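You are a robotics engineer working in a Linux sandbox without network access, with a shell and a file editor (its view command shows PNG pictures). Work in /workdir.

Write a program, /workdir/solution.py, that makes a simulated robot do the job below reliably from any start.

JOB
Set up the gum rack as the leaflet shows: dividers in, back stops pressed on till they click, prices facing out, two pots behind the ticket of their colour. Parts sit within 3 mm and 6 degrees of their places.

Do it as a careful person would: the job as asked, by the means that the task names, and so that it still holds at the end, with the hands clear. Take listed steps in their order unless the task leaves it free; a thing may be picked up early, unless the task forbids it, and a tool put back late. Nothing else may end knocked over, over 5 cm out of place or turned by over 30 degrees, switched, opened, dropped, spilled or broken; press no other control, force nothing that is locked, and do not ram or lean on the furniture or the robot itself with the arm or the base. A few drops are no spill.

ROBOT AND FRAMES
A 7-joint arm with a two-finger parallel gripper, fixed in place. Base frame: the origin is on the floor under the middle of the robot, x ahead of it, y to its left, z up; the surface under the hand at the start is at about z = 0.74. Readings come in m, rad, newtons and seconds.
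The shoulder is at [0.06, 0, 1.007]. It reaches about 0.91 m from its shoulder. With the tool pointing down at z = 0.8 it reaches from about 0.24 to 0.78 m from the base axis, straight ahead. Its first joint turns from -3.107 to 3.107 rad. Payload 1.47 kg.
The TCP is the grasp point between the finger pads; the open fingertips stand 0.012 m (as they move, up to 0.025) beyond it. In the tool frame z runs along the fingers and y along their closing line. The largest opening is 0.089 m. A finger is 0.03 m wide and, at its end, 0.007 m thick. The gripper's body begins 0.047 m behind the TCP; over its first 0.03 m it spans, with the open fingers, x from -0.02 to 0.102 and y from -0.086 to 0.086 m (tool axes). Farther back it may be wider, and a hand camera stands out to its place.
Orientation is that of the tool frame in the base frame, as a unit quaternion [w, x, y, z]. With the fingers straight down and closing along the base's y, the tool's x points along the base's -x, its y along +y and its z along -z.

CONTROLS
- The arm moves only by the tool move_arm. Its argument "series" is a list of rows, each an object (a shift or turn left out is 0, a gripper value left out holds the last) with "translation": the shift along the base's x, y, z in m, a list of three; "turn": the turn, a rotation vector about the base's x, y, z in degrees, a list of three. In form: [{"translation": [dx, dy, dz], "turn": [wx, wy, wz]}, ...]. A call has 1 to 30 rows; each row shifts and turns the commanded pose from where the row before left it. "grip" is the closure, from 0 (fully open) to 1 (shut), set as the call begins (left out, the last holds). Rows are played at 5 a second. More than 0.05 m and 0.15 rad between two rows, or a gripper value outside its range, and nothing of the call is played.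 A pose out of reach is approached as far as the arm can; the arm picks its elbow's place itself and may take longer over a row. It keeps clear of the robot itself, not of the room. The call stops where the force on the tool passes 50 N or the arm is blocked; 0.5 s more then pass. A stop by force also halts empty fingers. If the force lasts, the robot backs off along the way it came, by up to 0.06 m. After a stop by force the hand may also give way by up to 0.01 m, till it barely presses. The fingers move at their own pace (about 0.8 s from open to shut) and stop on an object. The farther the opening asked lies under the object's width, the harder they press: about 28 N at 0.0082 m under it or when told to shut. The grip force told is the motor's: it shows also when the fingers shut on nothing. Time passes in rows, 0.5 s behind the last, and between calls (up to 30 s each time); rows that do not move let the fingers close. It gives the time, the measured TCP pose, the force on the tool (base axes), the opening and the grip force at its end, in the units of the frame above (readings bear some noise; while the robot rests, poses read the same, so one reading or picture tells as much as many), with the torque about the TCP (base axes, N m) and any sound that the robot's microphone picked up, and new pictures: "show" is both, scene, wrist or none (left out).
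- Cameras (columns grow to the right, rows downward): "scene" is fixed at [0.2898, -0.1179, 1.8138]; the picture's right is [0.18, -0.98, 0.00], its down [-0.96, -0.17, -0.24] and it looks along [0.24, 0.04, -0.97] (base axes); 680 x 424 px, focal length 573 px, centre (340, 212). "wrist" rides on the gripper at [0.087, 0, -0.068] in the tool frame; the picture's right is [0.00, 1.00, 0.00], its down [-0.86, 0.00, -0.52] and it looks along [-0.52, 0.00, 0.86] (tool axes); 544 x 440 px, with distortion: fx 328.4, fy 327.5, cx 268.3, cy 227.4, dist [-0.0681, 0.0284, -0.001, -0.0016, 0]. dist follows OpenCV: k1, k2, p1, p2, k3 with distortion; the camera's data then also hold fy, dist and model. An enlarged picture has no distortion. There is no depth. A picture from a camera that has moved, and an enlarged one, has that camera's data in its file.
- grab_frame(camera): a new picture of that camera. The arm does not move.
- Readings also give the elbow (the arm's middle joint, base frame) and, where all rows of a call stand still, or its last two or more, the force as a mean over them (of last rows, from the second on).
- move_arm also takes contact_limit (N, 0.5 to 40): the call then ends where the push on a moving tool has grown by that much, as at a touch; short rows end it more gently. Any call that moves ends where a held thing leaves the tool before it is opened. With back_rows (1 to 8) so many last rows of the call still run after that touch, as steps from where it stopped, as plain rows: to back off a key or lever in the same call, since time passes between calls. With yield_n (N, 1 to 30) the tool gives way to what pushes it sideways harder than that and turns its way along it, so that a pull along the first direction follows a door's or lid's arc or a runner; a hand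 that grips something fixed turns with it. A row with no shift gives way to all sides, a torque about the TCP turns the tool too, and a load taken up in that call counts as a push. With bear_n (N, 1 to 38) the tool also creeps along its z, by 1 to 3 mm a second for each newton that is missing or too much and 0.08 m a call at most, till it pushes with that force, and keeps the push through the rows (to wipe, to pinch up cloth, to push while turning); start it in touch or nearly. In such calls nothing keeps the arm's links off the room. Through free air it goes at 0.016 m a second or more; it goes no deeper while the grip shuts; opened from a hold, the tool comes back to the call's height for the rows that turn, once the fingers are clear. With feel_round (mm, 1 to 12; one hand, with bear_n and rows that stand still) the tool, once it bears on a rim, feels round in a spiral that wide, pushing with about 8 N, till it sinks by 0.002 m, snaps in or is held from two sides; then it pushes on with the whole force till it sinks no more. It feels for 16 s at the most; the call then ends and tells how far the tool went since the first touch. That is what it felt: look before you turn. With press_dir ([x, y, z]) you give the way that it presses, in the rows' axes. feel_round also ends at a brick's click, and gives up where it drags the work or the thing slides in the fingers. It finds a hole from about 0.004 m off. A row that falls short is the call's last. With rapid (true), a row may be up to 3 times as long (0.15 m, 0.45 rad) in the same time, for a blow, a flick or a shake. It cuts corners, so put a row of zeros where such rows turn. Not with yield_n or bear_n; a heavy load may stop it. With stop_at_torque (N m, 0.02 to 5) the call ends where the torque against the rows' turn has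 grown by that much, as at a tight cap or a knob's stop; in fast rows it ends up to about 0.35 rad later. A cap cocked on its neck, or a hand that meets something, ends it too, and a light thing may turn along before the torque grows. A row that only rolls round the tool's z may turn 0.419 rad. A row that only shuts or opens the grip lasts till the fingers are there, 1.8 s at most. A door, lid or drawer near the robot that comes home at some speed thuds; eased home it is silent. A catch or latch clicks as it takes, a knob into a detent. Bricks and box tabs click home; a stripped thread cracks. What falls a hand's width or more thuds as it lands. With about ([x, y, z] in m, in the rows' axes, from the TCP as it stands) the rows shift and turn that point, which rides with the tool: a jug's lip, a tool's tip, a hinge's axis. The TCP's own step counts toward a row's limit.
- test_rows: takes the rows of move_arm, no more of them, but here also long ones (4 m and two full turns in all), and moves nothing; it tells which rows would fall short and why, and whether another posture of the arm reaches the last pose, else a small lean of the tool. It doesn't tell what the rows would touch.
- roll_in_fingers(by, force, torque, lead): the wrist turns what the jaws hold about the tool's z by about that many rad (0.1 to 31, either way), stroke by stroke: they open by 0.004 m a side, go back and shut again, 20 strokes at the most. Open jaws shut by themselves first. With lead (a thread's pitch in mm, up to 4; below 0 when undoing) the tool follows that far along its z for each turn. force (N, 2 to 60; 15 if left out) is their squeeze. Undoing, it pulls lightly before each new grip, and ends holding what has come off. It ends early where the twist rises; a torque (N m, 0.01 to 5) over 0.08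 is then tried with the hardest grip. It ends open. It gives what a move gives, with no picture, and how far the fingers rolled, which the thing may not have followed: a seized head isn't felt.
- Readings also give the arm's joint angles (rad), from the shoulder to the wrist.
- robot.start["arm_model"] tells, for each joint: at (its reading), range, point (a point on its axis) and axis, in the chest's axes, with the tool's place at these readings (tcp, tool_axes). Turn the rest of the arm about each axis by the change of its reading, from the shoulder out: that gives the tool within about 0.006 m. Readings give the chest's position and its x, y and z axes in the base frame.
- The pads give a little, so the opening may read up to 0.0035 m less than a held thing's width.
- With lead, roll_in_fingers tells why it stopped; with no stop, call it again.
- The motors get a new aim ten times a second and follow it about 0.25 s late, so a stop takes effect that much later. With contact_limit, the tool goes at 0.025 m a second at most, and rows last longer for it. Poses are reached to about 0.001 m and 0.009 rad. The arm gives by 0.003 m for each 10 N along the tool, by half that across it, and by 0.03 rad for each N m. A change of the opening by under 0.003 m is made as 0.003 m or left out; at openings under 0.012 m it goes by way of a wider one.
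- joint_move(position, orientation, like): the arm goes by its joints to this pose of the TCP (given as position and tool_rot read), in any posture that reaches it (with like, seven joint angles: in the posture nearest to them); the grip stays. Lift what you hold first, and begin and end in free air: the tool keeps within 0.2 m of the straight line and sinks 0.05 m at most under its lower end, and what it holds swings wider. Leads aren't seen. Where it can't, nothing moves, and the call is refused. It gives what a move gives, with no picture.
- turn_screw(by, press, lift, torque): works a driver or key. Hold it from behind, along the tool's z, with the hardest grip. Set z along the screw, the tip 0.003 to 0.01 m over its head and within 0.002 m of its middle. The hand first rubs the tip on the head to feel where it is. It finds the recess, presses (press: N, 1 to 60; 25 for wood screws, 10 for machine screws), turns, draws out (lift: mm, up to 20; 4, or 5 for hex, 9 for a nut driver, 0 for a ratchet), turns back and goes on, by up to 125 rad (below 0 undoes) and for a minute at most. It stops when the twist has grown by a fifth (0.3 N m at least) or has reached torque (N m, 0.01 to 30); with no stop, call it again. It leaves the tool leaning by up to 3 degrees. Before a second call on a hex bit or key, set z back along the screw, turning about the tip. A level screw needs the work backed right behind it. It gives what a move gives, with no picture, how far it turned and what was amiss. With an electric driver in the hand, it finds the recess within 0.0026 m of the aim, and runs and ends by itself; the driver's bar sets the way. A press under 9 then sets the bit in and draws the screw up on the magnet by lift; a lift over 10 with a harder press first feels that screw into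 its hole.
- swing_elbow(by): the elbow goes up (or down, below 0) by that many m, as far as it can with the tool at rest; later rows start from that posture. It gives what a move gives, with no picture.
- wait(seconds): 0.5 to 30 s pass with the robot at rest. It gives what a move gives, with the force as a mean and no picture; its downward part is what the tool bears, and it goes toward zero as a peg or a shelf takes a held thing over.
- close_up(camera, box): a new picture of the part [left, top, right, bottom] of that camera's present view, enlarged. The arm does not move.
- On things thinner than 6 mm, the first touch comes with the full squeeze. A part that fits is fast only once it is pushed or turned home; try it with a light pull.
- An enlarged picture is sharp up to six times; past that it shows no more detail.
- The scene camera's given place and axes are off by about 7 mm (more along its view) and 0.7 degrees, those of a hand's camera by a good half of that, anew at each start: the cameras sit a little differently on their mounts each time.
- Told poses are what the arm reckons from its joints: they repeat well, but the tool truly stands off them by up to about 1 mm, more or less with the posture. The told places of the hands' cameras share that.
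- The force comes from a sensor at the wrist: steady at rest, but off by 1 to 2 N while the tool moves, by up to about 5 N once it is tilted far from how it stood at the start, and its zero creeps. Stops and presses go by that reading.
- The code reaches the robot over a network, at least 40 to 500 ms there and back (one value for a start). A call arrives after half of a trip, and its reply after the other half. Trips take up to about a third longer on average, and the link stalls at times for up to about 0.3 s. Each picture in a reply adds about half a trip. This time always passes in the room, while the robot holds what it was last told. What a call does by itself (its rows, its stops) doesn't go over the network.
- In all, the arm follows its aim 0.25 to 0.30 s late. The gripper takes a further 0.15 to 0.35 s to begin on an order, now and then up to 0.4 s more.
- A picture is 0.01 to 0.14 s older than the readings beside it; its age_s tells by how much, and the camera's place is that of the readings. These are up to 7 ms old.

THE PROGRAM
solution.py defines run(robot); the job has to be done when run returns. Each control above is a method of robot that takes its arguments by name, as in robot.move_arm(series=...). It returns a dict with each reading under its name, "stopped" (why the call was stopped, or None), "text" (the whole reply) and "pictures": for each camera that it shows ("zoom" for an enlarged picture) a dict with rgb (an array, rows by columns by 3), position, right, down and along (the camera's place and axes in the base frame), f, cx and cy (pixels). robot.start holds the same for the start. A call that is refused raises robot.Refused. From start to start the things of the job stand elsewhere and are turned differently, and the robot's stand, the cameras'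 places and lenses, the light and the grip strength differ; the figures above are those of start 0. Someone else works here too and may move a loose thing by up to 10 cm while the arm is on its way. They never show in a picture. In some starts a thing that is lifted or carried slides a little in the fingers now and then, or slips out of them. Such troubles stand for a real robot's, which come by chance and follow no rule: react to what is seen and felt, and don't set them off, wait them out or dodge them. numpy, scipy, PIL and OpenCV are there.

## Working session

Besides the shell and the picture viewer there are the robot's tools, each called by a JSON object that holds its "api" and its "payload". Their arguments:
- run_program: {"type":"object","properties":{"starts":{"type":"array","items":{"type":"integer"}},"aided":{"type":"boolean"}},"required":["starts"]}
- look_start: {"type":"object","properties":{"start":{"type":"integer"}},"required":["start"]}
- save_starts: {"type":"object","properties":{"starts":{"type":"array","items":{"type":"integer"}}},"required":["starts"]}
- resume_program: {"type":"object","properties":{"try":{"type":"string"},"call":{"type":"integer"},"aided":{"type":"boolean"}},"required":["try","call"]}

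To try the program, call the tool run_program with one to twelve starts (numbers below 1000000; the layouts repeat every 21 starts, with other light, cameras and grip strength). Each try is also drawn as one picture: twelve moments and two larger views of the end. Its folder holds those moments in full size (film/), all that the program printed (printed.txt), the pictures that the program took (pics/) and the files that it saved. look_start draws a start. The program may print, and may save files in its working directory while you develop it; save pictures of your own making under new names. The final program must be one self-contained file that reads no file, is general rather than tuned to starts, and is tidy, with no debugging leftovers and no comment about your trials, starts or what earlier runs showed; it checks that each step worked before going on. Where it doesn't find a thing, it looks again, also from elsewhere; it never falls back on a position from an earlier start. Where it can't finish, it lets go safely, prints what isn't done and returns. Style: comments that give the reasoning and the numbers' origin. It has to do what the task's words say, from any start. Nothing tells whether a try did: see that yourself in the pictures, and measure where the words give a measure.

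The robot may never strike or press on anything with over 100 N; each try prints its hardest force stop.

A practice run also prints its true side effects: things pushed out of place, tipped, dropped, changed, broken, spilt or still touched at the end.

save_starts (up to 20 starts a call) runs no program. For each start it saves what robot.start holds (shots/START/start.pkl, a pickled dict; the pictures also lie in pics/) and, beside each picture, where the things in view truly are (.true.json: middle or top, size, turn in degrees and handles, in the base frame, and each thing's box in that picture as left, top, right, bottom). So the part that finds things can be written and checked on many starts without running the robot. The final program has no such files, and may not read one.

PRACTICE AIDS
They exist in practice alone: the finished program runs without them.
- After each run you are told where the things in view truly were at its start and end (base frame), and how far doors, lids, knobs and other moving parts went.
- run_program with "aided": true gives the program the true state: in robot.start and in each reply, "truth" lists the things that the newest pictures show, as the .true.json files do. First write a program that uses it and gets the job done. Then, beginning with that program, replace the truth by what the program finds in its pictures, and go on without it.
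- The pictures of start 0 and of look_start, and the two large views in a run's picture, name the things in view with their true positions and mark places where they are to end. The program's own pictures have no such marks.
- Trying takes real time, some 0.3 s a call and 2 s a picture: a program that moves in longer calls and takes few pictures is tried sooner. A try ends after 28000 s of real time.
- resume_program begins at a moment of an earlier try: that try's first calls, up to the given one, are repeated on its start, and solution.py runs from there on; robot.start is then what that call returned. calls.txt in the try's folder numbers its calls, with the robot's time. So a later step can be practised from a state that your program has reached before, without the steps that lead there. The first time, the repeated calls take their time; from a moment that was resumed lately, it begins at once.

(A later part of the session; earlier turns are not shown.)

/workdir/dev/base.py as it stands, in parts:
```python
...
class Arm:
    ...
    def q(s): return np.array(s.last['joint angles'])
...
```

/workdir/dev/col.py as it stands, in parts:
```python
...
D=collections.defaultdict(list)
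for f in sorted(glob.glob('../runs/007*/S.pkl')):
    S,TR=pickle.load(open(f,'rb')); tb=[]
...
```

```bash
cd /workdir/dev && cat > p1_shapes.py <<'EOF'
"""Sets up the gum rack: dividers, back stops, price tickets, then two rows of pots.

The slots leave only 0.6 mm a side, less than the hand camera's mounting error and the
arm's step. So the program calibrates the camera on the deck and the fingers, and before
each part goes in it measures the part in the fingers and the deck in the same picture.
Parts are found by their colours and then measured by laying their outlines on the edges.

Lengths are metres, except in the shapes, which are millimetres measured in close-ups.
"""
import copy
import itertools

import cv2
import numpy as np
from numpy.linalg import inv, norm
from scipy.spatial import ConvexHull
from scipy.spatial.transform import Rotation

MM = 1e-3
DEG = np.pi / 180


class Trouble(Exception):
    """A step cannot be finished."""


# ---------------------------------------------------------------- poses (4 x 4 matrices)

def pose(place=(0, 0, 0), axes=np.eye(3)):
    result = np.eye(4)
    result[:3, :3], result[:3, 3] = axes, place
    return result


def twist(six):
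    """The pose given by a shift and a rotation vector."""
    return pose(six[:3], Rotation.from_rotvec(six[3:]).as_matrix())


def untwist(frame):
    return np.r_[frame[:3, 3], Rotation.from_matrix(frame[:3, :3]).as_rotvec()]


def flat(x, y, z=0.0, yaw=0.0):
    return twist([x, y, z, 0, 0, yaw])


def raised(frame, height):
    return flat(0, 0, height) @ frame


def apply(frame, points):
    return np.asarray(points) @ frame[:3, :3].T + frame[:3, 3]


def unit(vectors):
    return vectors / np.maximum(norm(vectors, axis=-1, keepdims=True), 1e-12)


def wrap(angle):
    return (angle + np.pi) % (2 * np.pi) - np.pi


def yaw_of(frame):
    return np.arctan2(frame[1, 0], frame[0, 0])


def apart(one, other):
    """Level distance between two poses."""
    return norm(one[:2, 3] - other[:2, 3])


def hand(place, heading, lean=0.0):
    """Tool pose, fingers down, camera towards `heading`; `lean` swings the tips that way."""
    return flat(*place, heading) @ twist([0, 0, 0, np.pi, 0, 0]) @ twist([0, 0, 0, 0, lean, 0])


# ---------------------------------------------------------------- shapes

OTHER, TABLE, DARK, WHITE, WOOD, ORANGE, MINT, PEACH, BLUEBERRY, UNSEEN = range(10)
FLAVOURS = {MINT: "mint", PEACH: "peach", BLUEBERRY: "blueberry"}


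class Piece:
    """Points along edges, each with the edge's way and the normals of its two faces."""

    def __init__(self, edges, colour=OTHER, corners=None, planes=None, radius=0.0):
        self.colour, self.corners, self.planes, self.radius = colour, corners, planes, radius
        rows = []
        for start, end, left, right in edges:
            count = int(np.clip(norm(end - start) / (1.5 * MM), 1, 50))
            rows += [(start + (end - start) * (i + 0.5) / count, unit(end - start), left, right)
                     for i in range(count)]
        self.points, self.ways, self.left, self.right = np.array(rows).transpose(1, 0, 2)

    def moved(self, frame):
        new, axes = copy.copy(self), frame[:3, :3].T
        new.points = apply(frame, self.points)
        new.ways, new.left, new.right = self.ways @ axes, self.left @ axes, self.right @ axes
        if self.corners is not None:
            new.corners, new.planes = apply(frame, self.corners), self.planes @ inv(frame)
        return new

    def hides(self, points, eye, margin):
        """Which of the lines from the points to the eye pass through this piece."""
        if self.planes is None:
            return np.zeros(len(points), bool)
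        normals = self.planes[:, :3].T
        rate = (eye - points) @ normals
        cut = (self.radius + margin - points @ normals - self.planes[:, 3]) / (rate + 1e-12)
        enter = np.where(rate < 0, cut, 0).max(axis=1, initial=0)
        return enter < np.where(rate >= 0, cut, 1).min(axis=1, initial=1)


def solid(corners, colour, radius=0.0):
    """The convex body round the corners, grown by `radius` (which rounds its edges)."""
    corners = np.array(corners, float) * MM
    hull = ConvexHull(corners)
    normals, edges = hull.equations[:, :3], []
    for face, neighbours in enumerate(hull.neighbors):
        for k, other in enumerate(neighbours):
            if other > face and normals[face] @ normals[other] < 0.99999:
                edges.append((*corners[np.delete(hull.simplices[face], k)],
                              normals[face], normals[other]))
    return Piece(edges, colour, corners, np.unique(hull.equations.round(7), axis=0), radius * MM)


def block(xs, ys, zs, colour, radius=0.0):
    spans = [(min(span) + radius, max(span) - radius) for span in (xs, ys, zs)]
    return solid(list(itertools.product(*spans)), colour, radius)


def turned(profile, colour):
    """A round body from (radius, height) pairs."""
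    angles = np.arange(0, 360, 10) * DEG
    return solid([(r * np.cos(a), r * np.sin(a), z) for r, z in profile for a in angles], colour)


def drawn(path, normal=(0, 0, 1)):
    """A line on a face, such as the rim of a slot."""
    path, normal = np.array(path, float) * MM, np.array(normal, float)
    return Piece([(a, b, normal, -normal) for a, b in zip(path, path[1:])])


def rim(x, half, y_from, y_to, z, closed=True):
    path = [(x - half, y_from, z), (x - half, y_to, z), (x + half, y_to, z), (x + half, y_from, z)]
    return drawn(path + path[:1] * closed)


def moved(shape, frame):
    return [piece.moved(frame) for piece in shape]


# Every shape has its origin in the middle of its underside. The deck's front is towards -y.
LANES = (-62, 0, 62)
NOTCHES = (-93, -31, 31, 93)
FLOOR, STUD_TOP, RAIL_TOP = 10, 18, 24.1
DECK = ([block((-103.9, 103.9), (-96.45, 96.45), (0, FLOOR), DARK),
         block((-103.9, 103.9), (-96.45, -72.7), (FLOOR, RAIL_TOP), DARK),
         block((-103.9, 103.9), (77.6, 96.45), (FLOOR, RAIL_TOP), DARK)]
        + [block((x - 3.95, x + 3.95), (46.6, 64.45), (FLOOR, STUD_TOP), WHITE) for x in LANES]
        + [rim(x, 23.7, -90.1, -84.95, RAIL_TOP) for x in LANES]
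        + [rim(x, 2.6, *ys, RAIL_TOP, closed=False)
           for x in NOTCHES for ys in ((-72.7, -81.3), (77.6, 86.25))])

# Flat parts lie along x, and the fingers close on them along y.
DIVIDER = [solid([(side * x, y, z) for side in (-1, 1) for y in (-1.6, 1.6)
                  for x, z in [(82.65, 0.3)] + [(71.15 + 11.5 * np.cos(a), 32.2 + 11.5 * np.sin(a))
                                                for a in np.linspace(0, np.pi / 2, 5)]],
                 WHITE, 0.3)]
BACK_STOP = ([block((-22, 22), (-20.5, -15.55), (0, 62), ORANGE, 1.5),
              block((-21.9, 21.9), (-15.55, 20.4), (0, 11), ORANGE, 0.3),
              rim(0, 4.6, -7, 12, 11)]
             + [solid([(side * x, y, z) for x in (17.7, 20.5)
                       for y, z in ((-15.55, 11), (14.2, 11), (-15.55, 35.7))], ORANGE)
                for side in (-1, 1)])
TICKETS = {colour: [block((-23, 23), (-2, 2), (0, 48), colour, 0.8)]   # price towards -y
           for colour in (*FLAVOURS, OTHER)}
POTS = {colour: [turned([(23.5, 0), (25, 2), (25, 10)], WHITE),
                 turned([(25, 10), (25, 49)], colour),
                 turned([(25, 49), (25, 52.3), (23, 55.8), (17.3, 64)], WHITE),
                 turned([(17.3, 64), (17.3, 79.4), (16.3, 80.4)], colour)] for colour in FLAVOURS}

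# The wooden stands in which dividers and tickets come, and their slots (12 mm deep).
DIVIDER_STAND = [block((-92.2, 92.2), (-67.2, 67.2), (0, 22.4), WOOD, 0.5)]
DIVIDER_SLOTS = [flat(0, y * MM, 10 * MM) for y in (-51, -17, 17, 51)]
TICKET_STAND = [block((-35, 35), (-70, 70), (0, 22.3), WOOD, 0.5)]
TICKET_SLOTS = [flat(0, y * MM, 10 * MM) for y in (-48, 0, 48)]

# The leaflet: an A3 card that leans back by 30 degrees, origin in the middle of its foot.
LEAFLET_WIDTH, LEAFLET_LENGTH, LEAFLET_LEAN = 0.42, 0.30, 30 * DEG


def finger_reach(opening):
    """How far the tips stand beyond the TCP: the linkage swings them along an arc."""
    return 24.2 * MM - 2.6 * (opening - 18 * MM) ** 2


def finger_shape(opening):
    """Fingers, their thicker roots and the knuckles, in the tool frame, a little too large."""
    gap, tip = opening / 2 / MM, finger_reach(opening) / MM
    return [block((-depth, depth), (side * inner, side * outer), (tip - back, tip - front), DARK)
            for side in (-1, 1)
            for depth, inner, outer, front, back in ((16, gap, gap + 6.5, 0, 45),
                                                     (14, gap, gap + 12, 16, 45),
                                                     (21, gap - 3, gap + 22, 35, 75))]


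def finger_edges(opening):
    """The tip and the outer edge of each finger on the side that faces the camera."""
    gap, tip = opening / 2 / MM, finger_reach(opening) / MM
    return [drawn([(15, side * (gap + y), tip - z) for y, z in path], (1, 0, 0))
            for side in (-1, 1) for path in (((2, 0), (5.2, 0)), ((6, 1.5), (6, 15)))]
EOF
cat > p2_vision.py <<'EOF'


# ---------------------------------------------------------------- pictures

# Pictures are scaled until the blue table top has this colour, which undoes light and cast.
TABLE_COLOUR = np.array([100.0, 130.0, 160.0])
# Label: ranges of hue (degrees), saturation and value after that scaling. Later ones win.
COLOURS = {TABLE: ((195, 225), (0.24, 0.53), (0.2, 2)),
           WHITE: ((0, 360), (0, 0.2), (0.45, 2)),
           DARK: ((0, 360), (0, 0.26), (0, 0.43)),
           WOOD: ((24, 50), (0.18, 0.56), (0.15, 2)),
           ORANGE: ((5, 29), (0.48, 1), (0.15, 2)),
           MINT: ((120, 176), (0.33, 1), (0.12, 2)),
           PEACH: ((312, 359), (0.27, 1), (0.2, 2)),
           BLUEBERRY: ((208, 240), (0.53, 1), (0.2, 2))}


def table_gain(rgb):
    """The factors that give the table its set colour; None if too little of it shows."""
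    hue, saturation, _ = cv2.split(cv2.cvtColor(rgb.astype(np.float32), cv2.COLOR_RGB2HSV))
    table = (hue > 185) & (hue < 235) & (saturation > 0.22) & (saturation < 0.55)
    if table.mean() < 0.08:
        return None
    pixels = rgb[table]
    lit = pixels[pixels[:, 2] >= np.percentile(pixels[:, 2], 30)]
    return TABLE_COLOUR / np.median(lit, axis=0)


class View:
    """A picture of the hand camera, with the tool's pose and opening when it was taken."""

    def __init__(self, picture, tool, opening, mount, gain):
        self.tool, self.opening, self.camera = tool, opening, tool @ mount
        self.focal = np.array([picture["f"], picture.get("fy") or picture["f"]])
        self.middle = np.array([picture["cx"], picture["cy"]])
        self.lens = picture.get("dist")
        rgb = picture["rgb"].astype(np.float32)
        self.size = np.array(rgb.shape[1::-1])
        # The root evens out the noise, so that edges on the black deck count as well.
        self.tones = cv2.GaussianBlur(np.sqrt(rgb * gain.astype(np.float32) + 4), (0, 0), 0.7)
        hsv = cv2.cvtColor(np.maximum(self.tones ** 2 - 4, 0) / 255, cv2.COLOR_RGB2HSV)
        self.labels = np.zeros(rgb.shape[:2], np.uint8)
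        for label, ranges in COLOURS.items():
            low, high = np.array(ranges, float).T
            self.labels[cv2.inRange(hsv, low, high) > 0] = label
        # What is in the way in front of the camera, in the tool frame.
        self.in_hand = finger_shape(opening)
        self.rgb = picture["rgb"]  #DBG

    @property
    def eye(self):
        return self.camera[:3, 3]

    def pixels(self, points):
        """Where points given in the camera's frame show."""
        ray = np.clip(points[..., :2] / np.maximum(points[..., 2:], 1e-3), -1.5, 1.5)
        if self.lens is not None:
            k1, k2, p1, p2, k3 = self.lens
            x, y = ray[..., 0], ray[..., 1]
            r = x * x + y * y
            scale = 1 + r * (k1 + r * (k2 + r * k3))
            ray = np.stack([x * scale + 2 * p1 * x * y + p2 * (r + 2 * x * x),
                            y * scale + p1 * (r + 2 * y * y) + 2 * p2 * x * y], axis=-1)
        return ray * self.focal + self.middle

    def labels_at(self, points):
        """The colour labels at points in the base frame; UNSEEN behind the hand."""
        labels, to_camera = self.labels.copy(), inv(self.camera)
        for piece in self.in_hand:
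            corners = self.pixels(apply(to_camera @ self.tool, piece.corners))
            hull = cv2.convexHull(corners.round().astype(np.int32))
            cv2.fillConvexPoly(labels, hull, UNSEEN)
            cv2.polylines(labels, [hull], True, UNSEEN, 5)
        spots = self.pixels(apply(to_camera, points)).round().astype(int)
        inside = ((spots >= 0) & (spots < self.size)).all(axis=-1)
        spots = np.clip(spots, 0, self.size - 1)
        return np.where(inside, labels[spots[..., 1], spots[..., 0]], UNSEEN).astype(np.uint8)


def sample(image, spots, method):
    spots = spots.astype(np.float32)
    return cv2.remap(image, spots[..., 0], spots[..., 1], method, borderMode=cv2.BORDER_REPLICATE)


# ---------------------------------------------------------------- measuring by edges

class Sight:
    """A shape in a view. place(x) is its pose in the camera's frame for the unknowns x;
    covers are pieces in the shape's own frame that may hide some of it."""

    def __init__(self, view, shape, place, covers=()):
        self.view, self.shape, self.place, self.covers = view, shape, place, list(covers)

    def outline(self, eye):
        """Visible outline points, the edges' ways, the ways out and the colours within."""
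        found = []
        for piece in self.shape:
            sight = eye - piece.points
            edge = ((piece.left * sight).sum(axis=1) > 0) != ((piece.right * sight).sum(axis=1) > 0)
            out = unit(np.cross(piece.ways, sight))
            out[((piece.left + piece.right) * out).sum(axis=1) < 0] *= -1
            points, ways, out = (a[edge] for a in (piece.points + piece.radius * out, piece.ways, out))
            # A drawn line lies on a face, so it is tested from just in front of that.
            probes = points + unit(eye - points) * (MM if piece.planes is None else 0)
            seen = np.ones(len(points), bool)
            for others, margin in ((self.shape, 0.2 * MM), (self.covers, 1.2 * MM)):
                for other in others:
                    if other is not piece:
                        seen[seen] = ~other.hides(probes[seen], eye, margin)
            found.append((points[seen], ways[seen], out[seen], np.full(seen.sum(), piece.colour)))
        return [np.concatenate(column) for column in zip(*found)]

    def match(self, x, slack):
        """Looks across the outline, up to `slack` to each side, for the picture's edges."""
        view, place = self.view, self.place(x)
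        points, ways, out, colours = self.outline(inv(place)[:3, 3])
        spots = view.pixels(apply(place, points))
        keep = ((spots > 5) & (spots < view.size - 6)).all(axis=1)
        points, ways, out, colours, spots = (a[keep] for a in (points, ways, out, colours, spots))
        self.points, self.edges, self.across = points, spots, np.zeros_like(spots)
        self.clear, self.scale, self.reach = np.zeros(len(points), bool), 1.0, 2.0
        if not len(points):
            return
        along = unit(view.pixels(apply(place, points + 1e-4 * ways)) - spots)
        across = along[:, ::-1] * (1, -1)
        across[((view.pixels(apply(place, points + 1e-4 * out)) - spots) * across).sum(axis=1) < 0] *= -1
        self.scale = view.focal[0] / np.median(apply(place, points)[:, 2])      # pixels a metre
        self.reach = np.clip(slack * self.scale, 2, 40)
        steps = np.arange(-np.ceil(self.reach) - 3, np.ceil(self.reach) + 3.1, 0.5)
        lines = spots[:, None] + steps[:, None] * across[:, None]
        tones = np.mean([sample(view.tones, lines + k * along[:, None], cv2.INTER_CUBIC)
                         for k in range(-2, 3)], axis=0)
        slope = norm(tones[:, 6:-4] - tones[:, 4:-6], axis=2)
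        # An edge with the piece's colour inside and another outside is the likelier one.
        own = sample(view.labels, lines, cv2.INTER_NEAREST) == colours[:, None]
        likely = np.where(colours[:, None] == OTHER, 1, 0.25 + 0.75 * (own[:, :-10] & ~own[:, 10:]))
        steps = steps[5:-5]
        peaks = (slope[:, 1:-1] >= slope[:, :-2]) & (slope[:, 1:-1] > slope[:, 2:])
        worth = peaks * (slope * likely * np.exp(-0.5 * (steps / self.reach) ** 2))[:, 1:-1]
        best, rows = worth.argmax(axis=1) + 1, np.arange(len(points))
        before, top, after = (slope[rows, best + k] for k in (-1, 0, 1))
        offset = steps[best] + 0.25 * (before - after) / np.minimum(before - 2 * top + after, -1e-9)
        self.clear = (top > 0.25) & (worth.max(axis=1) > 0)       # 0.25: above the grain
        self.edges = spots + np.where(self.clear, offset, 0)[:, None] * across
        self.across = across

    def misses(self, x):
        spots = self.view.pixels(apply(self.place(x), self.points))
        return ((spots - self.edges) * self.across).sum(axis=1)

    def agreement(self, x):
        """The share of the outline that lies on an edge; 0 if next to none is in view."""
        near = np.abs(self.misses(x)) < max(1.0, 0.3 * MM * self.scale)
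        return (near & self.clear).mean() if len(near) >= 20 else 0.0


def fit(sights, spread, slack):
    """The unknowns (expected to be 0, give or take `spread`) that lay the outlines on the
    edges, and how uncertain they stay. The search narrows from `slack` down to 0.3 mm."""
    spread = np.array(spread, float)
    x, free = np.zeros(len(spread)), np.eye(len(spread))
    for reach in np.geomspace(slack, 0.3 * MM, 6):
        for sight in sights:
            sight.match(x, reach)
        for _ in range(3):
            normal, pull = free.copy(), -x / spread
            for sight in sights:
                miss = sight.misses(x)
                rates = np.array([sight.misses(x + 1e-5 * step) - miss for step in free]).T
                rates *= spread / 1e-5
                # Neighbouring points err together, so each counts as if 1.2 pixels unsure.
                weight = sight.clear / (1 + (miss / max(0.5, sight.reach / 4)) ** 2) / 1.2 ** 2
                normal += rates.T @ (rates * weight[:, None])
                pull -= rates.T @ (miss * weight)
            x = x + np.linalg.solve(normal, pull) * spread
    return x, np.sqrt(np.diag(inv(normal))) * spread


def measure(views, shape, guess, spread, slack, covers=(), held=False):
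    """Refines a shape's pose in the base frame: (pose, agreement, level uncertainty)."""
    sights = []
    for view in views:
        in_hand = finger_shape(view.opening) if held else view.in_hand
        start = inv(view.camera) @ guess
        sights.append(Sight(view, shape, lambda x, start=start: start @ twist(x),
                            moved(in_hand, inv(guess) @ view.tool) + list(covers)))
    x, unsure = fit(sights, spread, slack)
    counts = np.array([len(sight.points) for sight in sights]) + 1e-9
    agreement = np.average([sight.agreement(x) for sight in sights], weights=counts)
    dbg_fit(sights, x, unsure, agreement)  #DBG
    return guess @ twist(x), agreement, unsure[:2].max()


# ---------------------------------------------------------------- finding by colours

class Plan:
    """A view's colour labels thrown on to the table plane, as if seen straight down."""

    def __init__(self, view, level, middle=None, half=0.5, cell=2 * MM):
        self.eye, self.level, self.cell = view.eye, level, cell
        self.corner = (view.eye[:2] if middle is None else np.asarray(middle)) - half
        ticks = np.arange(0, 2 * half, cell)
        xs, ys = np.meshgrid(self.corner[0] + ticks, self.corner[1] + ticks)
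        self.labels = view.labels_at(np.stack([xs, ys, np.full_like(xs, level)], axis=-1))

    def cells(self, points):
        """Where points above the table show in the plan."""
        stretch = (self.eye[2] - self.level) / np.maximum(self.eye[2] - points[..., 2:], 0.02)
        return (self.eye[:2] + (points[..., :2] - self.eye[:2]) * stretch - self.corner) / self.cell

    def place(self, cell, height):
        """The x, y of the point at this height over the table that shows in the cell."""
        shrink = 1 - height / (self.eye[2] - self.level)
        return self.eye[:2] + (self.corner + np.asarray(cell) * self.cell - self.eye[:2]) * shrink

    def slide(self, shape, frame, reach):
        """Paints the shape and slides it by up to `reach`: (best score, pose there).
        Each colour scores where it is painted and counts against it just round that."""
        pieces = sorted((p for p in shape if p.corners is not None), key=lambda p: p.corners[:, 2].max())
        outlines = [self.cells(apply(frame, piece.corners)) for piece in pieces]
        low = np.floor(np.vstack(outlines).min(axis=0)).astype(int) - 5
        size = np.ceil(np.vstack(outlines).max(axis=0)).astype(int) + 6 - low
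        if size.max() > 600:
            return -1.0, frame
        painted = np.full(size[::-1], UNSEEN, np.uint8)
        for piece, outline in zip(pieces, outlines):
            hull = cv2.convexHull(((outline - low) * 16).round().astype(np.int32))
            cv2.fillConvexPoly(painted, hull, piece.colour, shift=4)
        reach = int(np.ceil(reach / self.cell))
        window = cv2.warpAffine(self.labels, np.c_[np.eye(2), reach - low], tuple(size + 2 * reach),
                                flags=cv2.INTER_NEAREST, borderValue=UNSEEN)
        score = total = 0.0
        for colour in set(np.unique(painted)) - {OTHER, UNSEEN}:
            own = (painted == colour).astype(np.float32)
            ring = cv2.dilate(own, np.ones((7, 7), np.uint8)) * (1 - own) * (painted != OTHER)
            share = np.sqrt(own.sum())          # so that small marks like the studs count too
            seen = ((window == colour) + 0.4 * (window == UNSEEN)).astype(np.float32)
            kernel = (own / own.sum() - 0.7 * ring / max(ring.sum(), 1)).astype(np.float32)
            score, total = score + share * cv2.matchTemplate(seen, kernel, cv2.TM_CCORR), total + share
        _, best, _, spot = cv2.minMaxLoc(score / total)
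        height = apply(frame, np.vstack([p.corners for p in pieces]).mean(axis=0))[2] - self.level
        shift = self.place(np.array(spot) - reach, height) - self.place((0, 0), height)
        return best, flat(*shift) @ frame

    def refine(self, shape, frame, turns, reach):
        """The best of the poses near `frame`, turned about the upright by each of `turns`."""
        def spun(start, angle):
            return flat(*start[:3, 3], angle) @ pose(axes=start[:3, :3])

        def best_of(start, angles, within):
            return max((self.slide(shape, spun(start, a), within) for a in angles), key=lambda r: r[0])

        score, frame = best_of(frame, turns, reach)
        if score > 0.2:
            for step in (4 * DEG, 1.5 * DEG):
                angles = step * np.arange(-2, 3) if len(turns) > 1 else [0]
                score, frame = best_of(frame, angles, 8 * MM)
        return score, frame

    def find(self, shape, colour, size, height, turns):
        """Likely poses of a shape, best first. It is about `size` across, and its main
        `colour` is centred `height` over the table."""
        width = int(size / self.cell) | 1
        density = cv2.GaussianBlur((self.labels == colour).astype(np.float32), (0, 0), width / 4)
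        found = []
        for _ in range(14):
            _, peak, _, spot = cv2.minMaxLoc(density)
            if peak < 0.22:
                break
            cv2.circle(density, spot, int(0.8 * width), 0, -1)
            found.append(self.refine(shape, flat(*self.place(spot, height), self.level), turns, 0.45 * size))
        return distinct([item for item in found if item[0] > 0.35], 0.6 * size)


def distinct(scored, spacing):
    """Of (score, pose) pairs closer together than `spacing`, only the best."""
    kept = []
    for item in sorted(scored, key=lambda item: -item[0]):
        if all(apart(item[1], other[1]) > spacing for other in kept):
            kept.append(item)
    return kept


def find_leaflet(views, level):
    """The leaflet's pose (y away from the robot) and the length of foot that was seen.
    Its foot is the longest straight border between a large white patch and the table."""
    border = []
    for view in views:
        plan = Plan(view, level)
        white = cv2.morphologyEx((plan.labels == WHITE).astype(np.uint8), cv2.MORPH_CLOSE, np.ones((5, 5)))
        white = cv2.morphologyEx(white, cv2.MORPH_OPEN, np.ones((5, 5)))
        _, patches, stats, _ = cv2.connectedComponentsWithStats(white)
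        large = (white > 0) & (stats[patches, cv2.CC_STAT_AREA] * plan.cell ** 2 > 0.008)
        inner = cv2.erode(large.astype(np.uint8), np.ones((3, 3))) > 0
        by_table = cv2.dilate((plan.labels == TABLE).astype(np.uint8), np.ones((7, 7))) > 0
        rows, columns = np.nonzero(large & ~inner & by_table)
        border.append(plan.corner + np.c_[columns, rows] * plan.cell)
    border = np.vstack(border)
    border = border[norm(border, axis=1) < 1.2]
    best = np.zeros((0, 2))
    for first, second in np.random.default_rng(0).choice(border, (400, 2)) if len(border) else []:
        normal = unit((second - first)[::-1] * (1, -1))
        if norm(second - first) > 0.08 and abs(normal @ unit(first + second)) > 0.6:
            on_line = border[np.abs((border - first) @ normal) < 5 * MM]
            best = max(best, on_line, key=len)
    if len(best) < 50:
        return None, 0.0
    middle = best.mean(axis=0)
    way = np.linalg.svd(best - middle, full_matrices=False)[2][0]
    way *= np.sign(way[0] * middle[1] - way[1] * middle[0])
    low, high = np.percentile((best - middle) @ way, (0.5, 99.5))
    return flat(*(middle + way * (low + high) / 2), level, np.arctan2(way[1], way[0])), high - low


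def read_lanes(view, leaflet):
    """The flavours from left to right in the leaflet's last panel, the rack from above."""
    across, up = np.meshgrid(np.arange(0.1, 0.22, MM), np.arange(0.01, 0.11, MM))
    labels = view.labels_at(apply(leaflet, np.stack(
        [across, up * np.sin(LEAFLET_LEAN), up * np.cos(LEAFLET_LEAN)], axis=-1)))
    # Each flavour has two drawn caps of about 140 square mm; lanes are drawn 27 mm apart.
    if any((labels == colour).sum() < 120 for colour in FLAVOURS):
        return None
    places = {colour: np.median(across[labels == colour]) for colour in FLAVOURS}
    order = sorted(places, key=places.get)
    gaps = np.diff([places[colour] for colour in order])
    return order if (np.abs(gaps - 27 * MM) < 7 * MM).all() else None
EOF
cat > dbg.py <<'EOF'


DBG = {"n": 0, "save": False, "log": None, "tag": ""}
def log(*a):
    def f(v):
        if isinstance(v, np.ndarray) and v.shape == (4, 4):
            u = untwist(v); return "<" + " ".join(f"{x*1e3:.1f}" for x in u[:3]) + "|" + " ".join(f"{x/DEG:.1f}" for x in u[3:]) + ">"
        if isinstance(v, np.ndarray): return "[" + " ".join(f"{x:.2f}" for x in v.ravel()) + "]"
        if isinstance(v, (float, np.floating)): return f"{v:.2f}"
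        return str(v)
    s = " ".join(f(v) for v in a)
    if DBG["log"] is None: print(s)
    else: DBG["log"].write(s + "\n"); DBG["log"].flush()
def dbg_fit(sights, x, unsure, agreement):
    DBG["n"] += 1
    if DBG["log"] is not None or DBG["save"]:
        log("   fit", DBG["n"], x[:6] * 1e3, "sd", unsure[:6] * 1e3, "agree", agreement, [len(s.points) for s in sights])
    if DBG["save"]:
        ims = []
        for s in sights:
            im = (255 * (s.view.rgb[:, :, ::-1] / 255) ** 0.7).astype(np.uint8); im = cv2.copyMakeBorder(im, 0, 600, 0, 0, 0)[:446].copy()
            ok = s.clear & (np.abs(s.misses(x)) < max(1.0, 0.3 * MM * s.scale))
            for u, o in zip(s.view.pixels(apply(s.place(x), s.points)), ok):
                cv2.circle(im, tuple(np.round(u).astype(int).tolist()), 1, (0, 255, 0) if o else (0, 0, 255), -1)
            ims.append(im)
        cv2.imwrite(f"{DBG['tag']}fit{DBG['n']:03d}.jpg", np.hstack(ims), [1, 80])
EOF
cat > tv.py <<'EOF'
exec(open('p1_shapes.py').read()+open('p2_vision.py').read()+open('dbg.py').read())
import pickle,glob,time
NOM=pose([0.0867,0,-0.0679],Rotation.from_matrix([[0,-.8561,-.5168],[1,0,0],[0,-.5168,.8561]]).as_matrix())
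def mk(s,gain=None,m=NOM):
    tool=pose(s['pos'],Rotation.from_quat(np.roll(s['rot'],-1)).as_matrix()); g=table_gain(s['pic']['rgb'])
    return View(s['pic'],tool,s['w'],m,g if g is not None else gain)
EOF
cat > t1.py <<'EOF'
exec(open('tv.py').read())
SP=[.01,.01,1e-5,1e-5,1e-5,.2]
blank=lambda sh:[copy.copy(p) for p in sh]
DS=DIVIDER_STAND+[p for s in DIVIDER_SLOTS for p in moved(DIVIDER,s)]
TS=TICKET_STAND+[p for s in TICKET_SLOTS for p in moved(TICKETS[OTHER],s)]
A=np.arange(0,360,12)*DEG
K={'deck':(DECK,DARK,.2,.012,A),'divider':(DS,WOOD,.15,.022,A[:15]),'ticket':(TS,WOOD,.09,.022,A[:15]),'stop':(BACK_STOP,ORANGE,.05,.03,A)}
for c,n in FLAVOURS.items(): K[n]=(POTS[c],c,.04,.06,[0])
for f in sorted(glob.glob('../runs/007*/S.pkl')):
    S,TR=pickle.load(open(f,'rb')); V=[mk(S[k],np.ones(3)) for k in S if k.startswith('sv')]; t=time.time()
    P=[Plan(v,.74) for v in V]; out=[]
    for n,(sh,c,size,h,tu) in K.items():
        r=[]
        for v,p in zip(V,P):
            for sc,fr in p.find(sh,c,size,h,tu):
                fr2,ag,un=measure([v],sh,fr,SP,.004); r.append((sc+ag,fr2,sc,ag))
        r=distinct(r,.6*size); o=[]
        for _,fr,sc,ag in r:
            tr=[t_ for k,t_ in TR.items() if n in k[0] and (n in('deck','divider','ticket','stop') or 'pot' in k[0])]
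            if n in('divider','ticket'): tr=[dict(centre=np.mean([q['centre'] for q in tr],0),yaw=tr[0]['yaw']+(90 if n=='divider' else 0))]
            b=min(tr,key=lambda q:norm(np.array(q['centre'][:2])-fr[:2,3]))
            e=wrap(yaw_of(fr)-b['yaw']*DEG)/DEG
            o.append(f"{sc:.2f}/{ag:.2f} {norm(np.array(b['centre'][:2])-fr[:2,3])*1e3:.0f}"+(f"@{e:.0f}" if len(tu)>1 else ''))
        out.append(n[:4]+': '+', '.join(o))
    lf,ln=find_leaflet(V,.74)
    print(f[17:19],' | '.join(out)); log('    leaf',lf,ln,[read_lanes(v,lf) for v in V],time.time()-t)
EOF
export OMP_NUM_THREADS=1 OPENBLAS_NUM_THREADS=1; python3 t1.py
```

```text
21 deck: 0.70/0.90 5@0 | divi: 0.54/0.97 5@0 | tick: 0.87/0.97 5@-179, 0.49/0.45 158@87, 0.53/0.39 827@179, 0.65/0.23 881@89, 0.64/0.21 431@179, 0.46/0.38 143@87, 0.50/0.29 517@89, 0.42/0.32 182@177, 0.59/0.14 400@179, 0.51/0.22 464@129, 0.58/0.14 394@-174, 0.49/0.17 488@-168 | stop: 0.91/0.93 6@2, 0.88/0.86 5@1, 0.69/0.94 91@-32, 0.61/0.55 812@176, 0.53/0.15 849@-94 | mint: 0.82/0.97 6, 0.81/0.92 7 | peac: 0.78/1.00 7, 0.71/0.98 5 | blue: 0.72/0.99 5, 0.71/1.00 6
    leaf <777.1 -97.4 740.0|0.0 0.0 -87.2> 0.42 [[6, 7, 8], [6, 7, 8], None] 3.65
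22 deck: 0.43/0.88 1@-1 | divi: 0.51/0.97 2@-1 | tick: 0.90/0.98 1@-180, 0.64/0.35 858@86, 0.44/0.50 145@99, 0.64/0.21 427@176, 0.57/0.24 797@86, 0.60/0.20 403@176, 0.49/0.29 447@86, 0.60/0.16 405@176, 0.42/0.32 117@-171, 0.47/0.26 475@86, 0.49/0.13 396@-146 | stop: 0.92/1.00 1@-1, 0.78/0.69 2@6, 0.80/0.63 177@51, 0.59/0.27 754@-101, 0.53/0.24 791@-101 | mint: 0.81/0.90 1, 0.79/0.89 2 | peac: 0.79/0.99 0, 0.76/0.99 2 | blue: 0.73/0.98 2, 0.68/0.81 1
    leaf <774.7 -80.3 740.0|-0.0 -0.0 -96.4> 0.43 [[6, 7, 8], [6, 7, 8], None] 3.42
23 deck: 0.35/0.55 13@-1 | divi: 0.60/0.73 12@180, 0.54/0.23 736@-155 | tick: 0.82/0.89 6@-180, 0.49/0.54 517@-96, 0.68/0.28 417@174, 0.53/0.37 617@-96, 0.45/0.38 252@-121, 0.48/0.35 770@-96, 0.50/0.33 443@-64, 0.61/0.21 400@174, 0.56/0.25 558@-125, 0.45/0.33 151@-120, 0.60/0.19 422@-96, 0.49/0.23 476@-80, 0.47/0.24 779@174, 0.48/0.22 899@-95, 0.50/0.19 798@-96, 0.53/0.15 355@-96, 0.49/0.17 602@173, 0.51/0.14 619@-121, 0.42/0.23 656@128, 0.45/0.19 776@-99, 0.42/0.21 625@-136, 0.46/0.16 541@-133 | stop: 0.86/0.84 7@2, 0.81/0.81 87@-10, 0.67/0.87 9@-0 | mint: 0.77/0.90 14 | peac: 0.76/0.98 15 | blue: 0.71/0.90 16
    leaf <510.7 -587.2 740.0|-0.0 -0.0 -135.4> 0.42 [[6, 7, 8], None, None] 4.12
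25 deck: 0.80/0.87 3@-1 | divi: 0.54/0.73 3@0 | tick: 0.82/0.84 0@179, 0.65/0.26 831@101, 0.60/0.31 396@-169, 0.60/0.25 400@-170, 0.47/0.38 139@105, 0.63/0.20 414@-170, 0.61/0.19 772@101, 0.45/0.32 173@105, 0.50/0.24 358@101, 0.42/0.29 81@98, 0.44/0.22 449@-81, 0.42/0.20 450@-175, 0.51/0.10 421@-159 | stop: 0.82/0.93 4@-1, 0.85/0.73 90@-38, 0.70/0.68 2@-91, 0.61/0.43 861@-162, 0.53/0.16 898@-68 | mint: 0.70/0.94 2, 0.75/0.82 4 | peac: 0.73/0.98 3, 0.73/0.93 2 | blue: 0.71/0.94 3, 0.69/0.91 1
    leaf <814.5 -86.6 740.0|0.0 0.0 -78.3> 0.42 [[6, 7, 8], [6, 7, 8], None] 3.53
26 deck: 0.79/0.98 3@0 | divi: 0.57/0.83 3@-0 | tick: 0.88/0.96 3@-180, 0.50/0.62 257@88, 0.50/0.42 187@88, 0.65/0.25 817@87, 0.64/0.24 417@176, 0.51/0.35 401@87, 0.58/0.28 753@87, 0.59/0.26 414@177, 0.51/0.27 343@87, 0.46/0.19 435@-143 | stop: 0.90/0.88 2@1, 0.77/0.89 4@-0, 0.83/0.82 142@-27, 0.59/0.41 918@156, 0.53/0.19 959@-116 | mint: 0.82/0.96 3, 0.80/0.88 4 | peac: 0.80/0.99 4, 0.73/0.96 4 | blue: 0.76/0.96 5, 0.74/0.93 2
    leaf <798.8 -78.0 740.0|-0.0 -0.0 -93.3> 0.42 [[6, 7, 8], [6, 7, 8], None] 3.34
28 deck: 0.76/0.75 3@0 | divi: 0.59/0.60 1@1, 0.39/0.12 643@38, 0.38/0.13 624@22 | tick: 0.85/0.89 1@-180, 0.51/0.52 169@80, 0.65/0.32 816@79, 0.72/0.23 431@169, 0.45/0.48 154@80, 0.69/0.21 411@169, 0.53/0.33 104@169, 0.59/0.25 755@79, 0.48/0.30 497@79, 0.44/0.33 197@170, 0.46/0.31 503@-164, 0.47/0.26 476@79, 0.55/0.15 421@126, 0.45/0.17 426@135 | stop: 0.87/0.85 7@0, 0.65/0.96 151@18, 0.82/0.79 1@2, 0.62/0.46 818@175 | mint: 0.78/0.93 6, 0.74/0.96 2 | peac: 0.78/0.93 8, 0.73/0.94 1 | blue: 0.71/0.97 5, 0.67/0.97 3
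    leaf <733.5 -187.2 740.0|-0.0 -0.0 -106.5> 0.42 [[6, 7, 8], [6, 7, 8], None] 3.82
29 deck: 0.54/0.78 7@-0 | divi: 0.50/0.97 5@-0 | tick: 0.86/0.93 5@-180, 0.65/0.34 892@88, 0.59/0.33 399@179, 0.47/0.43 137@95, 0.63/0.25 447@179, 0.58/0.26 389@179, 0.39/0.36 198@-175, 0.49/0.20 481@139, 0.50/0.18 546@91, 0.37/0.31 166@-175, 0.46/0.20 515@-177, 0.45/0.19 830@-176 | stop: 0.86/0.95 3@0, 0.74/0.93 4@-1, 0.73/0.79 92@-34, 0.45/0.60 553@-50, 0.59/0.32 887@-102, 0.51/0.26 922@-101, 0.43/0.27 580@-14 | mint: 0.76/0.90 2, 0.78/0.00 7 | peac: 0.79/0.99 4, 0.71/0.99 5 | blue: 0.72/0.95 3, 0.72/0.93 2
    leaf <701.3 -7.1 740.0|-0.0 -0.0 -95.2> 0.42 [[6, 7, 8], [6, 7, 8], None] 3.55
30 deck: 0.86/0.96 3@0 | divi: 0.40/0.99 3@-0 | tick: 0.89/0.95 5@180, 0.53/0.49 145@96, 0.65/0.34 885@85, 0.55/0.31 552@113, 0.53/0.31 837@85, 0.37/0.45 223@-174, 0.54/0.16 497@-150, 0.50/0.18 536@-154 | stop: 0.78/0.88 113@4, 0.84/0.80 2@-0, 0.73/0.86 2@-0, 0.64/0.37 1038@-144, 0.46/0.15 1005@-178 | mint: 0.81/0.91 3, 0.58/0.00 5 | peac: 0.79/0.99 1, 0.76/0.96 3 | blue: 0.76/0.93 4, 0.71/0.97 4
    leaf <794.8 139.0 740.0|-0.0 -0.0 -97.6> 0.43 [None, [6, 7, 8], None] 2.93
31 deck: 0.53/0.78 6@-1 | divi: 0.51/0.91 6@1 | tick: 0.90/0.94 4@-180, 0.66/0.37 895@91, 0.50/0.46 150@92, 0.42/0.52 159@92, 0.61/0.30 425@-180, 0.58/0.20 401@-180, 0.51/0.23 840@91, 0.57/0.17 394@-173, 0.43/0.29 507@91, 0.50/0.19 514@-173, 0.47/0.16 468@139 | stop: 0.88/0.89 3@0, 0.86/0.88 5@-0, 0.69/0.86 128@-37, 0.59/0.51 795@-156, 0.53/0.16 825@-64 | mint: 0.81/0.89 4, 0.80/0.85 3 | peac: 0.80/0.98 7, 0.77/0.92 4 | blue: 0.78/0.92 2, 0.71/0.84 2
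    leaf <820.9 -35.1 740.0|0.0 0.0 -77.4> 0.43 [None, [6, 7, 8], None] 3.37
```

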